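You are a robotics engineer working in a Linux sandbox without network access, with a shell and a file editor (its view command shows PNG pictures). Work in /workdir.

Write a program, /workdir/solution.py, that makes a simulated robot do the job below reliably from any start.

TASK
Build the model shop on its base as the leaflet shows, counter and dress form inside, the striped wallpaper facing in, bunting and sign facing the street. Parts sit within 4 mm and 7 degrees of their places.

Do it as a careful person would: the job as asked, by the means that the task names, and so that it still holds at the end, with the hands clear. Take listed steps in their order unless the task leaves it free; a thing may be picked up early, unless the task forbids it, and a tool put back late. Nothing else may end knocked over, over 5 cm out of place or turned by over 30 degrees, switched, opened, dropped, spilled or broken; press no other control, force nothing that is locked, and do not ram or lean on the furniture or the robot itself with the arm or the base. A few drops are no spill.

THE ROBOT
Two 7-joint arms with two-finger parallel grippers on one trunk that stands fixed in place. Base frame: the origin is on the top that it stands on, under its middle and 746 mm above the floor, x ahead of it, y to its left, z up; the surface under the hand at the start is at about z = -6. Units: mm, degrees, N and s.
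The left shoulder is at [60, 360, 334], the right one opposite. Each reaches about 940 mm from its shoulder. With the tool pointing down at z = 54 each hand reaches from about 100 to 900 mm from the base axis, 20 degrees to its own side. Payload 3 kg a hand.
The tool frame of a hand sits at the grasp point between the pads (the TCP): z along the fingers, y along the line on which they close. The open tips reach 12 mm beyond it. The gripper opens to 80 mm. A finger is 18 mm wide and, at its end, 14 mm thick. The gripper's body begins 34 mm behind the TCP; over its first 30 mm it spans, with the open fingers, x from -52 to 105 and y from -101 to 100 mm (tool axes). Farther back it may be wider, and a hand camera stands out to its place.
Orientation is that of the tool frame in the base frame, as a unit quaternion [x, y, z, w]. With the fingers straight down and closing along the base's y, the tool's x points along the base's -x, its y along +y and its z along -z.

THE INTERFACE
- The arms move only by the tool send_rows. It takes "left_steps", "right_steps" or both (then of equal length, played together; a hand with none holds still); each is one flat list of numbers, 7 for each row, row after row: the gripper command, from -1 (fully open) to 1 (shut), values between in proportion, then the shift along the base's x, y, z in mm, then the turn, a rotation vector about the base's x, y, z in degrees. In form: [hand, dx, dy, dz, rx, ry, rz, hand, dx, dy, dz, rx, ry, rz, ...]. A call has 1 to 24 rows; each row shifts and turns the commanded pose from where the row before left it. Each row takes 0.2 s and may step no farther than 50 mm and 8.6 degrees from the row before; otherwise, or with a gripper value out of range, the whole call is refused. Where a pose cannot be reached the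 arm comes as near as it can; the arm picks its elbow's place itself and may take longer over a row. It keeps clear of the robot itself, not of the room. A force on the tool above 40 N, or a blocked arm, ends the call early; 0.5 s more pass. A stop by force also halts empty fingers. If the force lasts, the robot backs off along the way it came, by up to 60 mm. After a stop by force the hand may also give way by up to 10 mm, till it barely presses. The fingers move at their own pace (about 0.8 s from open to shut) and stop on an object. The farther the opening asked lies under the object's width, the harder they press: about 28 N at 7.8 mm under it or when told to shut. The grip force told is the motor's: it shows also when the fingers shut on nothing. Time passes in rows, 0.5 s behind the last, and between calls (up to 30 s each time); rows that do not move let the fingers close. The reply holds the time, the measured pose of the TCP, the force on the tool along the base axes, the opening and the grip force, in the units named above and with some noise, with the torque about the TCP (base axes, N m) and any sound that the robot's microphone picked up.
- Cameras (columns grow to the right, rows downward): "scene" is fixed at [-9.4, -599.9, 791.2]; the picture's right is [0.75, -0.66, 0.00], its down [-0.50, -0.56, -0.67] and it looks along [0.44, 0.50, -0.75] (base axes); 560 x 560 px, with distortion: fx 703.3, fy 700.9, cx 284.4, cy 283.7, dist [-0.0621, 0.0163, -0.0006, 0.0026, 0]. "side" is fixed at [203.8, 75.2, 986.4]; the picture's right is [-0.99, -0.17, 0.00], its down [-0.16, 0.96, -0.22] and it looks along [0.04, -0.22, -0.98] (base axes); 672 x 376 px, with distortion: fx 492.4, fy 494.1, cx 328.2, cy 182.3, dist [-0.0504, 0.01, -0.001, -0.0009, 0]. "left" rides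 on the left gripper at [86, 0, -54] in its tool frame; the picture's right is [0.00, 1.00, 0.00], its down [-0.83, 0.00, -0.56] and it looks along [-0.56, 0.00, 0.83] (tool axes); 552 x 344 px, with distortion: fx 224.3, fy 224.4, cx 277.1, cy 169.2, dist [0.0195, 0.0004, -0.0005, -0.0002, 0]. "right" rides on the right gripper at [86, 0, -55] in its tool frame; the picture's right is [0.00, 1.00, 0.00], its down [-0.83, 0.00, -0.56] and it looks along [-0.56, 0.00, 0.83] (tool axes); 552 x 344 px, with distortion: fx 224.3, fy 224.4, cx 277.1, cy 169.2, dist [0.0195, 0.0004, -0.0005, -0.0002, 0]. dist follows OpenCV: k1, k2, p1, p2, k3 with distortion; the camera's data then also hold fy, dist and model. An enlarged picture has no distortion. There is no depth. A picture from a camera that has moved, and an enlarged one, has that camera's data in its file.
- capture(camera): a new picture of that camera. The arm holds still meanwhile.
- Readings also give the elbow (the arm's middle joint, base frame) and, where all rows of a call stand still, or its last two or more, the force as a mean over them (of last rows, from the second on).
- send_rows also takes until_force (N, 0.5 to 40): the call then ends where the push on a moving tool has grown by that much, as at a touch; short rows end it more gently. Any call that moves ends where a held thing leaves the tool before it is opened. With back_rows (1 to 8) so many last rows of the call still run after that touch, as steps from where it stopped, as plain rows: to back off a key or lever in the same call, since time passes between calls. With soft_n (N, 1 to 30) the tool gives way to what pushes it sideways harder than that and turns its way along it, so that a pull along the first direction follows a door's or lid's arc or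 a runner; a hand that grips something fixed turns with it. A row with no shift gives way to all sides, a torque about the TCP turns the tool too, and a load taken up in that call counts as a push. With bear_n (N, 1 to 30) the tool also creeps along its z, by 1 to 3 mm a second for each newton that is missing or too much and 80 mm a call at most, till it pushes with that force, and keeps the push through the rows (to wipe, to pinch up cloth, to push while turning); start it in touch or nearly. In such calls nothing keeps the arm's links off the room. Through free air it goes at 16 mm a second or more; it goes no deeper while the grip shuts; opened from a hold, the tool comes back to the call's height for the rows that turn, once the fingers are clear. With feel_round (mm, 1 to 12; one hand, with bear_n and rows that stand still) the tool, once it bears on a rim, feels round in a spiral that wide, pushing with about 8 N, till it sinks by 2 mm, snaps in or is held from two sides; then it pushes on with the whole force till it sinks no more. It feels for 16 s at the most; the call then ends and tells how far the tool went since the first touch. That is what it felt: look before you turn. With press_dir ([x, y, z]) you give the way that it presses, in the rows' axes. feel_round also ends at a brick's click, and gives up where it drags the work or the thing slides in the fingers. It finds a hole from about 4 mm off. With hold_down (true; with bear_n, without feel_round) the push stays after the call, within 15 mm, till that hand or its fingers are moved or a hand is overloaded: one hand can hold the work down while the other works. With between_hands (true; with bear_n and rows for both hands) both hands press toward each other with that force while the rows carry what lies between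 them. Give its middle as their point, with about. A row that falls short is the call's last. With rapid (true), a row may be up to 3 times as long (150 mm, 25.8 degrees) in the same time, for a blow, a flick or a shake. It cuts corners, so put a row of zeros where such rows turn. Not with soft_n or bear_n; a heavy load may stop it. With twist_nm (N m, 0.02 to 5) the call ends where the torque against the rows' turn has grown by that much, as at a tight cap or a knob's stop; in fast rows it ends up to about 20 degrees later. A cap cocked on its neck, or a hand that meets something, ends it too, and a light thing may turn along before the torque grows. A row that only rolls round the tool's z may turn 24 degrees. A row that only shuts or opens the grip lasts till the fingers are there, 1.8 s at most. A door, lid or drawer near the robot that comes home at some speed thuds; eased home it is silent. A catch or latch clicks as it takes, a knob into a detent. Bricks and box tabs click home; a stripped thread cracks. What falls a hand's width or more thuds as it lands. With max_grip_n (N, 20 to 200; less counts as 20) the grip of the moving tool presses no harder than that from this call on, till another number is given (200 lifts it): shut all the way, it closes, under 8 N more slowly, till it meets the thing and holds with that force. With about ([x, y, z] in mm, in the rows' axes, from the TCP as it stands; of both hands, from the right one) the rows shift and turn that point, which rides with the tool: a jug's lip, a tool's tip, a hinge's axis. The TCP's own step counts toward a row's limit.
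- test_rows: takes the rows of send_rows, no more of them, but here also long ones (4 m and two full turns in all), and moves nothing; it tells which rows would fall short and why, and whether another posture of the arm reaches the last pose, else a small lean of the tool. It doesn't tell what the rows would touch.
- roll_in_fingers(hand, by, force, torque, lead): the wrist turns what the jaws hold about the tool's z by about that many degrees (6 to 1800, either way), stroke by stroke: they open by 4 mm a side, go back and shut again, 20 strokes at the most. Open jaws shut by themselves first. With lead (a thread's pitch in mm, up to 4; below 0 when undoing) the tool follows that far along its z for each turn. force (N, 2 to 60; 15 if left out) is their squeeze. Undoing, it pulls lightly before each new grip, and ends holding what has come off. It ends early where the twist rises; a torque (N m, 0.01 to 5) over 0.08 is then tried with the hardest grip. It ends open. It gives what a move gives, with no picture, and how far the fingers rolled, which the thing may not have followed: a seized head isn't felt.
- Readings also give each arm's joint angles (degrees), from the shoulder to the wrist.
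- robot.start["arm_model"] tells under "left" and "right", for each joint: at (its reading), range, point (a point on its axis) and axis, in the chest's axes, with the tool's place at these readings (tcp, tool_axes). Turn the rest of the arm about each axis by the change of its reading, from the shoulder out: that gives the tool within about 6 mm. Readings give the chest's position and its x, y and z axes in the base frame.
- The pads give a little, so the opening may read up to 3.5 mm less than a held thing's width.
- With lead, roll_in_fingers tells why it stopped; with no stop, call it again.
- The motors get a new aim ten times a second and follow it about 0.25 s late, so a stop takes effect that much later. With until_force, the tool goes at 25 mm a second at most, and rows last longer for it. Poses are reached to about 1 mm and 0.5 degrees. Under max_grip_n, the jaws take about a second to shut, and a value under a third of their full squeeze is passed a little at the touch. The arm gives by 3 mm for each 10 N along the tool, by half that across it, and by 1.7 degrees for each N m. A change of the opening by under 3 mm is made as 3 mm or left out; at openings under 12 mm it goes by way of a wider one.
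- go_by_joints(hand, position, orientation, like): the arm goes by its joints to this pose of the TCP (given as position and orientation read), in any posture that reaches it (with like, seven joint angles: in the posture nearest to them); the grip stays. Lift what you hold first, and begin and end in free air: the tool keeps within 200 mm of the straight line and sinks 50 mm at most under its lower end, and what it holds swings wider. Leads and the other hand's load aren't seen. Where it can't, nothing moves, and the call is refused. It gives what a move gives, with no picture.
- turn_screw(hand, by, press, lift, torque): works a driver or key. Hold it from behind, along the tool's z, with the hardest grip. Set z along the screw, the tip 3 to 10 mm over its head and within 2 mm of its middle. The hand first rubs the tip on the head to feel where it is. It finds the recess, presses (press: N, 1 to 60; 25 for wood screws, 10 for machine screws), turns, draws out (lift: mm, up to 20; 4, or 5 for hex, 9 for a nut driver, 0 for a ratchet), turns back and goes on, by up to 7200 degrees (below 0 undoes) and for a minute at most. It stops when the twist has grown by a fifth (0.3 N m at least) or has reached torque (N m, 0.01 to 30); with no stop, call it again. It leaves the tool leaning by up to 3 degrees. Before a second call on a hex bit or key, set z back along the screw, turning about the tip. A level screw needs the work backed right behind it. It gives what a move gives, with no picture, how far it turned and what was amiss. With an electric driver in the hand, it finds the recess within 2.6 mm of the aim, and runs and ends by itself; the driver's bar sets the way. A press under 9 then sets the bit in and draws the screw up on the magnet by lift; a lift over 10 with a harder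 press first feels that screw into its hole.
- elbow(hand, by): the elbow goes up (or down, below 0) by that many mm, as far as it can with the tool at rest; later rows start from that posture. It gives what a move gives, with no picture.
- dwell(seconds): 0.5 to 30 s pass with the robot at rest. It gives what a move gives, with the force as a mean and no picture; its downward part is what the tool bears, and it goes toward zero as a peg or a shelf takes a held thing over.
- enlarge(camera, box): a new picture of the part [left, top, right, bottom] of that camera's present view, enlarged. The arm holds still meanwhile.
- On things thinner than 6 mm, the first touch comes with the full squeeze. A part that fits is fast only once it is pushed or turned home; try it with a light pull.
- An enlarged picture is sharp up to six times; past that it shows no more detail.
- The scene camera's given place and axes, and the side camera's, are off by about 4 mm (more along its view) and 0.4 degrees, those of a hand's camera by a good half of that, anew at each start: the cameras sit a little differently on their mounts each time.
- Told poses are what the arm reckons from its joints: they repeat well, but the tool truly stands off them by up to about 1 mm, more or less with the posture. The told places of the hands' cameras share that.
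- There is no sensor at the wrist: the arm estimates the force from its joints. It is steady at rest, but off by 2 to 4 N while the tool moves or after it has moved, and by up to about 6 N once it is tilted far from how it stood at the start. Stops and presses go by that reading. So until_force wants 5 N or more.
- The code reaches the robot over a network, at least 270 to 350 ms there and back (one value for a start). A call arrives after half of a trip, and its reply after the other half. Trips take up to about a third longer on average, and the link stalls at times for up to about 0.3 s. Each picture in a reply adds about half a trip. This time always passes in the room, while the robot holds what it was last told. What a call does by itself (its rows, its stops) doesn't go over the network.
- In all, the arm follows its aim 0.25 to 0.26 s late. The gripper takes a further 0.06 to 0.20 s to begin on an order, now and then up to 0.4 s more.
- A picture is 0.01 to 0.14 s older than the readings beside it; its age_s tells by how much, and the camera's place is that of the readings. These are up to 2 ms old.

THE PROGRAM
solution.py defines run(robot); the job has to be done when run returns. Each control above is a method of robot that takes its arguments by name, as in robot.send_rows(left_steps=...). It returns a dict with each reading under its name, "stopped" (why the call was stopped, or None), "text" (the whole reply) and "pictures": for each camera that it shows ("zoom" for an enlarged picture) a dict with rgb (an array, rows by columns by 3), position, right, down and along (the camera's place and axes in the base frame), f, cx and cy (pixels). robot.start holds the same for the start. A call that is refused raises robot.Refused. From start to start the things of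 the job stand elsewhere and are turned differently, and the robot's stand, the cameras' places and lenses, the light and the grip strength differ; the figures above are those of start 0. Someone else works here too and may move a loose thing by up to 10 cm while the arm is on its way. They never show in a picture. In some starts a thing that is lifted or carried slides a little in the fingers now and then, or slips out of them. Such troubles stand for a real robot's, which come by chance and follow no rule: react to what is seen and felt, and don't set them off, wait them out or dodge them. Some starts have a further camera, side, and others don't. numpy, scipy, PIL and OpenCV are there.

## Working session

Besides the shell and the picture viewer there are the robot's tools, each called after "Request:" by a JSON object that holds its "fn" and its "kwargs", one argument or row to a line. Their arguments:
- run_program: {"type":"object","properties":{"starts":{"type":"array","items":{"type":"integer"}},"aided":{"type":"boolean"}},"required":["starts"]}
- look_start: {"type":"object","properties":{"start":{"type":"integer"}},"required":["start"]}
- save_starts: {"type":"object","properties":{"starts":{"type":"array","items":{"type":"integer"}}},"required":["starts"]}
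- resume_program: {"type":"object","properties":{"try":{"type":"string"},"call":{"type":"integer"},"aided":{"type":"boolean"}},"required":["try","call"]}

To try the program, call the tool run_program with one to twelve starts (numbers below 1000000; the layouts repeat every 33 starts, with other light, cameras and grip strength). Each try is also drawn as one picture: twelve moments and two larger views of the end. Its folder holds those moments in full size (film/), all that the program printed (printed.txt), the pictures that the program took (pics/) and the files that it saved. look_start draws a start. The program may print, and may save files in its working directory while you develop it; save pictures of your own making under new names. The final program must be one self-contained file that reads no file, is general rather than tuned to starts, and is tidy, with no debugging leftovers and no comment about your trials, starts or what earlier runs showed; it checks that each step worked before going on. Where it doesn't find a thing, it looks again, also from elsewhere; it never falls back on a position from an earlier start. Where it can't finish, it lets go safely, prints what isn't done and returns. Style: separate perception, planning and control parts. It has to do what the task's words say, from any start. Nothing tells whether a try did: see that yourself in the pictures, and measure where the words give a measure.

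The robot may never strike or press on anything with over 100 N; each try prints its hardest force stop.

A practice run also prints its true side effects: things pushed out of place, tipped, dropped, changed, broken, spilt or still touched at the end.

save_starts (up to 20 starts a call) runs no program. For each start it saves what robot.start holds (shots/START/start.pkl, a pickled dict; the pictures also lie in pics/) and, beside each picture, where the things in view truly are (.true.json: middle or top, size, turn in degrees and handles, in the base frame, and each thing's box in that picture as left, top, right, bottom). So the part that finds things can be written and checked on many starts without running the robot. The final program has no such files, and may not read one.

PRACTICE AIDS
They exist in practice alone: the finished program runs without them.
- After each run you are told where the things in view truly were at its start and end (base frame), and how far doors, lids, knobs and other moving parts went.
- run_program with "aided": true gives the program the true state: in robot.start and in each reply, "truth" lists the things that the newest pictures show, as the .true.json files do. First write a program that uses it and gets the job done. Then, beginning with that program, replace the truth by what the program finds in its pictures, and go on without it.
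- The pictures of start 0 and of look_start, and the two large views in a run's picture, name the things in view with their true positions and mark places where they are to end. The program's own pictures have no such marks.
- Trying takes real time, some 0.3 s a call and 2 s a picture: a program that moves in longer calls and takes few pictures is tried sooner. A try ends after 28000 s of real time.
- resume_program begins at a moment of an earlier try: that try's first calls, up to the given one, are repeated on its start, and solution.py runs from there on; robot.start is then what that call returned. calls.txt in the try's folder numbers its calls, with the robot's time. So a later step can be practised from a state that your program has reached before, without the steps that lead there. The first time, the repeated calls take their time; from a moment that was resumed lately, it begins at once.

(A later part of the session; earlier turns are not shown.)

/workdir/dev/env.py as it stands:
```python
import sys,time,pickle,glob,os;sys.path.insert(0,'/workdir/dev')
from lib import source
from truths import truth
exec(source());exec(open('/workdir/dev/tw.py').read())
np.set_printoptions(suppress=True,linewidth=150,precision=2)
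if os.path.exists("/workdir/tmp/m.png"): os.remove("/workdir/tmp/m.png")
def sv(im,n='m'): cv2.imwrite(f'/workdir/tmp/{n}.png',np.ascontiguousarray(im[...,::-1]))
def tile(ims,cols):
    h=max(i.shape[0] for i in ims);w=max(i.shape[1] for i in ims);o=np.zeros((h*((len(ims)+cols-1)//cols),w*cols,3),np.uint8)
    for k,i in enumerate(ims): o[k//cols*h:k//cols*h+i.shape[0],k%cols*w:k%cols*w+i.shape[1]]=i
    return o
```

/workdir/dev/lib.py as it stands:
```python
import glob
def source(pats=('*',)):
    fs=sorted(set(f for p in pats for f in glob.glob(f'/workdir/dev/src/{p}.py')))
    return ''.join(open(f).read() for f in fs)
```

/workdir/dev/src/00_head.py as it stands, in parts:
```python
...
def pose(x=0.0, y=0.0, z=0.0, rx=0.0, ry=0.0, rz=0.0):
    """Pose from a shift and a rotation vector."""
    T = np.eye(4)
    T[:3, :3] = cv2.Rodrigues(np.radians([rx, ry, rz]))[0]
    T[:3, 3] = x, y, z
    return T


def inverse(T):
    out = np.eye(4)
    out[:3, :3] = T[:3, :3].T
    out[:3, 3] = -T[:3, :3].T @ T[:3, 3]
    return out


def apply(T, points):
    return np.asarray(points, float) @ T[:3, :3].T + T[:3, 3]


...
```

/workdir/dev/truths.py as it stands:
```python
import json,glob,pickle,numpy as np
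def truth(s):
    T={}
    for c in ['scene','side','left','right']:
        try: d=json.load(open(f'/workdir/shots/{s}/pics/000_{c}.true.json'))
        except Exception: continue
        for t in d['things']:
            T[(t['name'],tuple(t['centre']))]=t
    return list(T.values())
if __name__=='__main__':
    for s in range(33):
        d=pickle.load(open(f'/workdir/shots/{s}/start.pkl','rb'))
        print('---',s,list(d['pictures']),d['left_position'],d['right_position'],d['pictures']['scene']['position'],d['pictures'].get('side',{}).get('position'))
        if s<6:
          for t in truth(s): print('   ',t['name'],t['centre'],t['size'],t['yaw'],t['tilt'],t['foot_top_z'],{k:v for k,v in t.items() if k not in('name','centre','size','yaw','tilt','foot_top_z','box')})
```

View /workdir/start0/pics/000_scene.png

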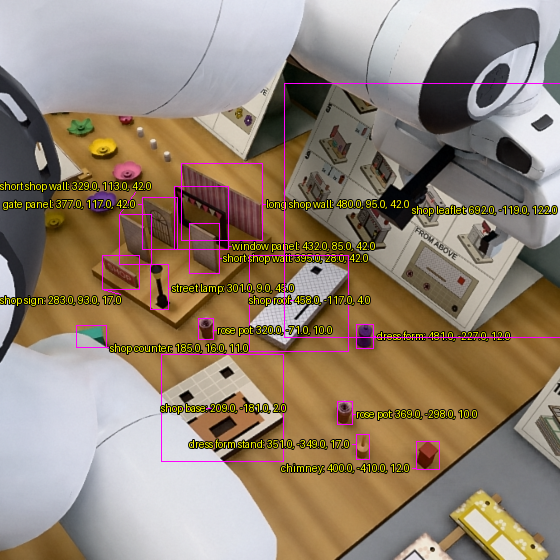

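```bash
cd /workdir && sort -n tmp/f0.txt tmp/f1.txt | cut -c1-260; ls runs; python3 - <<'E'
import sys;sys.path.insert(0,'dev')
from truths import truth
for t in truth(0): print({k:t[k] for k in t if k not in('box',)})
E
```

```text
0 6s [2.5]
1 22s counter:r-30/0.3+4.5 [44.0] slide base[114.  71.]120 ->18.9 14s WINDOW:NONE(seat 20.0)
2 23s [20.8] WINDOW:NONE(seat 20.0) aside(middle pot l30/2.8+0.8) middle pot:l-40/1.1+2.0
3 20s aside(counter r-58/0.4+0.2) [20.3] WINDOW:NONE(seat 20.0)
4 9s [1.4]
5 22s [42.0] slide base[83. 36.]105 ->19.2 14s WINDOW:NONE(seat 20.0)
6 21s [30.4] slide base[50.  2.]-60 ->19.5 15s WINDOW:NONE(seat 20.0) middle pot:r-40/1.6+1.0
7 16s [4.5] slide base[ 48. -14.]75 ->1.8 9s chimney:l30/4.2+0.3 middle pot:l40/1.7+2.4
8 21s [20.7] WINDOW:NONE(seat 20.0) NOASIDE(roof) slide roof[-25.  -4.]0 middle pot:l-30/0.7+4.0
9 16s counter:r-50/1.0+0.4 [4.4] slide base[23. 27.]-60 ->2.0 10s
10 21s [22.0] slide base[32. 15.]-60 ->19.0 13s WINDOW:NONE(seat 20.0) aside(roof r0/0.3+0.4) chimney:r-58/0.5+0.1
11 13s [3.8] middle pot:r40/0.4+2.3
12 18s [20.4] WINDOW:NONE(seat 20.0)
13 17s [20.6] WINDOW:NONE(seat 20.0) middle pot:l30/0.7+3.3
14 23s [23.1] slide base[-1. 25.]-30 ->19.9 14s WINDOW:NONE(seat 20.0) aside(middle pot l30/4.2+0.4)
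15 16s [19.5] WINDOW:NONE(seat 20.0)
16 22s counter:r-50/0.5+2.6 [44.2] slide base[92. 53.]90 ->19.1 15s WINDOW:NONE(seat 20.0) chimney:l-30/3.5+0.6
17 24s [35.3] aside(roof r0/0.4+0.4) slide base[82. 38.]-60 ->19.5 16s hem aside(middle pot l30/1.3+0.5) WINDOW:NONE(seat 20.0)
18 18s [19.7] WINDOW:NONE(seat 20.0)
19 27s [43.9] aside(roof r0/0.7+0.3) slide base[111.  87.]120 ->19.4 20s WINDOW:NONE(seat 20.0)
20 19s [21.1] slide base[17. 19.]0 ->19.6 13s WINDOW:NONE(seat 20.0)
21 17s [20.4] WINDOW:NONE(seat 20.0)
22 18s [19.6] WINDOW:NONE(seat 20.0) NOASIDE(roof) aside(middle pot r12/0.3+0.5) slide roof[-25.  -3.]0 middle pot:r-40/0.1+3.2
23 10s [7.3] slide base[48. 14.]-30 ->1.2 3s
24 15s [5.3] slide base[49. 51.]-75 ->2.3 10s chimney:r-50/2.0+0.4 middle pot:r-50/2.5+0.4
25 15s [18.8] WINDOW:NONE(seat 20.0)
26 23s [18.7] aside(dress form r-12/0.5+0.7) slide base[24.  6.]-120 ->3.4 14s hem aside(middle pot l40/3.2+0.5)
27 16s [4.4] middle pot:l30/1.5+3.0
28 27s [45.2] aside(roof l-12/1.8+0.4) aside(middle pot r12/0.9+0.4) slide base[133.  59.]45 ->19.2 19s WINDOW:NONE(seat 20.0)
29 11s [2.1] hem aside(roof r0/0.2+1.3)
30 16s [20.5] WINDOW:NONE(seat 20.0) middle pot:l30/1.0+3.1
31 13s [3.2] hem aside(chimney l30/1.3+0.4) aside(middle pot r-12/1.2+0.2)
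32 16s [19.1] WINDOW:NONE(seat 20.0) aside(left pot l0/1.6+1.0)
003_start0
004_start0
005_start0
006_start4
007_start4
008_start20
009_start0
010_start0
011_start1
011_start5
012_start34
012_start36
012_start37
012_start39
013_start40
013_start42
013_start43
013_start49
013_start52
013_start55
013_start59
013_start61
013_start63
013_start64
014_start0
015_start0
016_start0
017_start0
018_start0
019_start0
020_start0
{'name': 'shop base', 'centre': [209.0, -181.0, 2.0], 'size': [203.0, 124.0, 15.0], 'yaw': 176.0, 'tilt': 0, 'foot_top_z': [-6.0, 9.0]}
{'name': 'shop counter', 'centre': [185.0, 16.0, 11.0], 'size': [36.0, 19.0, 34.0], 'yaw': -26.0, 'tilt': 0, 'foot_top_z': [-6.0, 28.0]}
{'name': 'dress form stand', 'centre': [351.0, -349.0, 17.0], 'size': [15.0, 15.0, 47.0], 'yaw': -163.0, 'tilt': 0, 'foot_top_z': [-6.0, 41.0]}
{'name': 'dress form', 'centre': [481.0, -227.0, 12.0], 'size': [20.0, 20.0, 35.0], 'yaw': 15.0, 'tilt': 0, 'foot_top_z': [-6.0, 29.0]}
{'name': 'long shop wall', 'centre': [480.0, 95.0, 42.0], 'size': [160.0, 4.0, 84.0], 'yaw': -78.0, 'tilt': 0, 'foot_top_z': [0.0, 84.0]}
{'name': 'short shop wall', 'centre': [329.0, 113.0, 42.0], 'size': [47.0, 4.0, 84.0], 'yaw': -78.0, 'tilt': 0, 'foot_top_z': [0.0, 84.0]}
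{'name': 'short shop wall', 'centre': [395.0, 28.0, 42.0], 'size': [47.0, 4.0, 84.0], 'yaw': -78.0, 'tilt': 0, 'foot_top_z': [0.0, 84.0]}
{'name': 'gate panel', 'centre': [377.0, 117.0, 42.0], 'size': [58.0, 4.0, 84.0], 'yaw': -78.0, 'tilt': 0, 'foot_top_z': [0.0, 84.0]}
{'name': 'window panel', 'centre': [432.0, 85.0, 42.0], 'size': [101.0, 4.0, 84.0], 'yaw': -78.0, 'tilt': 0, 'foot_top_z': [0.0, 84.0]}
{'name': 'shop roof', 'centre': [458.0, -117.0, 4.0], 'size': [169.0, 62.0, 19.0], 'yaw': 14.0, 'tilt': 0, 'foot_top_z': [-6.0, 13.0]}
{'name': 'shop sign', 'centre': [283.0, 93.0, 17.0], 'size': [68.0, 4.0, 35.0], 'yaw': -78.0, 'tilt': 0, 'foot_top_z': [0.0, 35.0]}
{'name': 'chimney', 'centre': [400.0, -410.0, 12.0], 'size': [17.0, 17.0, 35.0], 'yaw': 180.0, 'tilt': 0, 'foot_top_z': [-6.0, 29.0]}
{'name': 'rose pot', 'centre': [320.0, -71.0, 10.0], 'size': [20.0, 20.0, 33.0], 'yaw': -118.0, 'tilt': 0, 'foot_top_z': [-6.0, 27.0]}
{'name': 'rose pot', 'centre': [369.0, -298.0, 10.0], 'size': [20.0, 20.0, 33.0], 'yaw': -177.0, 'tilt': 0, 'foot_top_z': [-6.0, 27.0]}
{'name': 'street lamp', 'centre': [301.0, 9.0, 45.0], 'size': [18.0, 18.0, 91.0], 'yaw': -78.0, 'tilt': 0, 'foot_top_z': [-1.0, 91.0]}
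{'name': 'shop leaflet', 'centre': [692.0, -119.0, 122.0], 'size': [405.0, 185.0, 256.0], 'yaw': -91.0, 'tilt': 0, 'foot_top_z': [-6.0, 250.0]}
```

```bash
cd /workdir && cat > tmp/t1.py <<'E'
exec(open('/workdir/dev/env.py').read())
from collections import defaultdict
D=defaultdict(list)
for s in range(33):
    T=truth(s);by=defaultdict(list)
    for t in T: by[t['name']].append(t)
    sc=by['shop base'][0]['size'][0]/190
    lw=by['long shop wall'][0]
    names=['long shop wall','window panel','gate panel','shop sign','street lamp','short shop wall']
    P=pose(*lw['centre'][:2],0,rz=lw['yaw'])@pose(0,-90*sc)
    for n in names:
        pts=sorted([tuple(apply(inverse(P),t['centre'])[:2]/sc) for t in by[n]])
        if n=='short shop wall' and len(pts)<2: continue
        for k,p in enumerate(pts): D[n,k].append(p)
    if s<3: print(set(by))
for k,v in D.items(): print(k,len(v),np.mean(v,0),np.std(v,0))
E
python3 tmp/t1.py; ls runs/013_start40 | head -80; cat dev/e_survey.py
```

```text
{'shop roof', 'shop base', 'gate panel', 'long shop wall', 'short shop wall', 'street lamp', 'chimney', 'shop leaflet', 'dress form stand', 'shop sign', 'shop counter', 'dress form', 'window panel', 'rose pot'}
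{'shop roof', 'shop base', 'gate panel', 'long shop wall', 'short shop wall', 'street lamp', 'chimney', 'dress form stand', 'shop sign', 'pearl stud', 'shop counter', 'dress form', 'window panel', 'rose pot'}
{'shop roof', 'shop base', 'gate panel', 'long shop wall', 'short shop wall', 'street lamp', 'chimney', 'shop leaflet', 'dress form stand', 'shop sign', 'shop counter', 'dress form', 'window panel', 'rose pot'}
('long shop wall', 0) 33 [-0. 90.] [0. 0.]
('window panel', 0) 33 [-0.06 44.97] [0.44 0.42]
('gate panel', 0) 33 [-40.01  -0.1 ] [0.59 0.54]
('shop sign', 0) 33 [-35.08 -90.11] [1.04 0.51]
('street lamp', 0) 33 [ 45.04 -90.  ] [1.05 0.49]
('short shop wall', 0) 33 [-44.99 -44.95] [0.79 0.58]
('short shop wall', 1) 33 [45.01 -0.12] [0.66 0.39]
c_left0.pkl
c_left1.pkl
c_left2.pkl
c_left3.pkl
c_left4.pkl
c_left5.pkl
c_right0.pkl
c_right1.pkl
c_right2.pkl
c_right3.pkl
c_right4.pkl
c_right5.pkl
calls.txt
film.png
printed.txt
r0.pkl
r0.png
r1.pkl
r1.png
s0_0.pkl
s0_1.pkl
s0_2.pkl
s0_3.pkl
s0_all.pkl
s0_all.png
s1_0.pkl
s1_1.pkl
s1_2.pkl
s1_3.pkl
s1_all.pkl
s1_all.png
s2_0.pkl
s2_1.pkl
s2_2.pkl
s2_3.pkl
s2_all.pkl
s2_all.png
s3_0.pkl
s3_1.pkl
s3_2.pkl
s3_3.pkl
s3_all.pkl
s3_all.png
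solution.py
truth.pkl
STATIONS=[('left',(300,70),0),('left',(330,-170),0),('right',(380,-330),0),('right',(270,-590),-20)]
def run(robot):
    np.set_printoptions(suppress=True,precision=1,linewidth=150)
    robot=Spy(robot);rig=Rig(robot);W=World();P=Planner(W);M=Mover(rig,W);seen=robot.seen
    for h in OTHER: M.rise(h,380)
    M.go('right',RESTS['right'][0])
    for k,(h,xy,heading) in enumerate(STATIONS):
        M.go(OTHER[h],RESTS[OTHER[h]][0])
        q=P.view(h,np.r_[xy,0],heading,-CAMERA_TILT,430,rig.joints(OTHER[h]),rig.joints(h));M.go(h,q)
        keep(f's{k}_all',rig.look(h))
        for j,(u,v) in enumerate(itertools.product((0,262),(0,163))): keep(f's{k}_{j}',rig.enlarge(h,(u,v,u+290,v+181)),False)
    T=list(seen.values());pickle.dump(T,open('truth.pkl','wb'))
    fill_world(W,T,max([t['centre'][0] for t in T if t['name']!='shop leaflet'])+65)
    for h in ('right','left'):
        M.go(OTHER[h],RESTS[OTHER[h]][0]);t0=rig.reply['time']
        for k,(heading,lean,d) in enumerate([(-135,-30,170),(-90,0,290),(-20,-30,300),(20,5,190),(90,-30,170),(135,0,220)]):
            q=P.view(h,W.base.pose[:3,3],heading,lean,d,rig.joints(OTHER[h]),rig.joints(h))
            if q is None: print('noview',h,k);continue
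            try: M.go(h,q)
            except Trouble as e: print(e,rig.joints(h),q,M.space(h).gap(np.array([rig.joints(h),q])));continue
            keep(f'c_{h}{k}',rig.look(h,apply(W.base.pose,BASE.rings.reshape(-1,3)*W.base.scale)),False)
        print(h,rig.reply['time']-t0)
    for k,heading in enumerate((90,-90)):
        q=P.view(h,W.rack.at(0,0,30)[:3,3],yaw_of(W.rack.pose)+heading,0,260,rig.joints(OTHER[h]),rig.joints(h))
        if q is None: print('noview rack',k);continue
        try: M.go(h,q)
        except Trouble as e: print(e,rig.joints(h),q);continue
        keep(f'r{k}',rig.look(h,apply(W.rack.at(0,0,30),RACK.rings.reshape(-1,3)*1.2)))
    return
```

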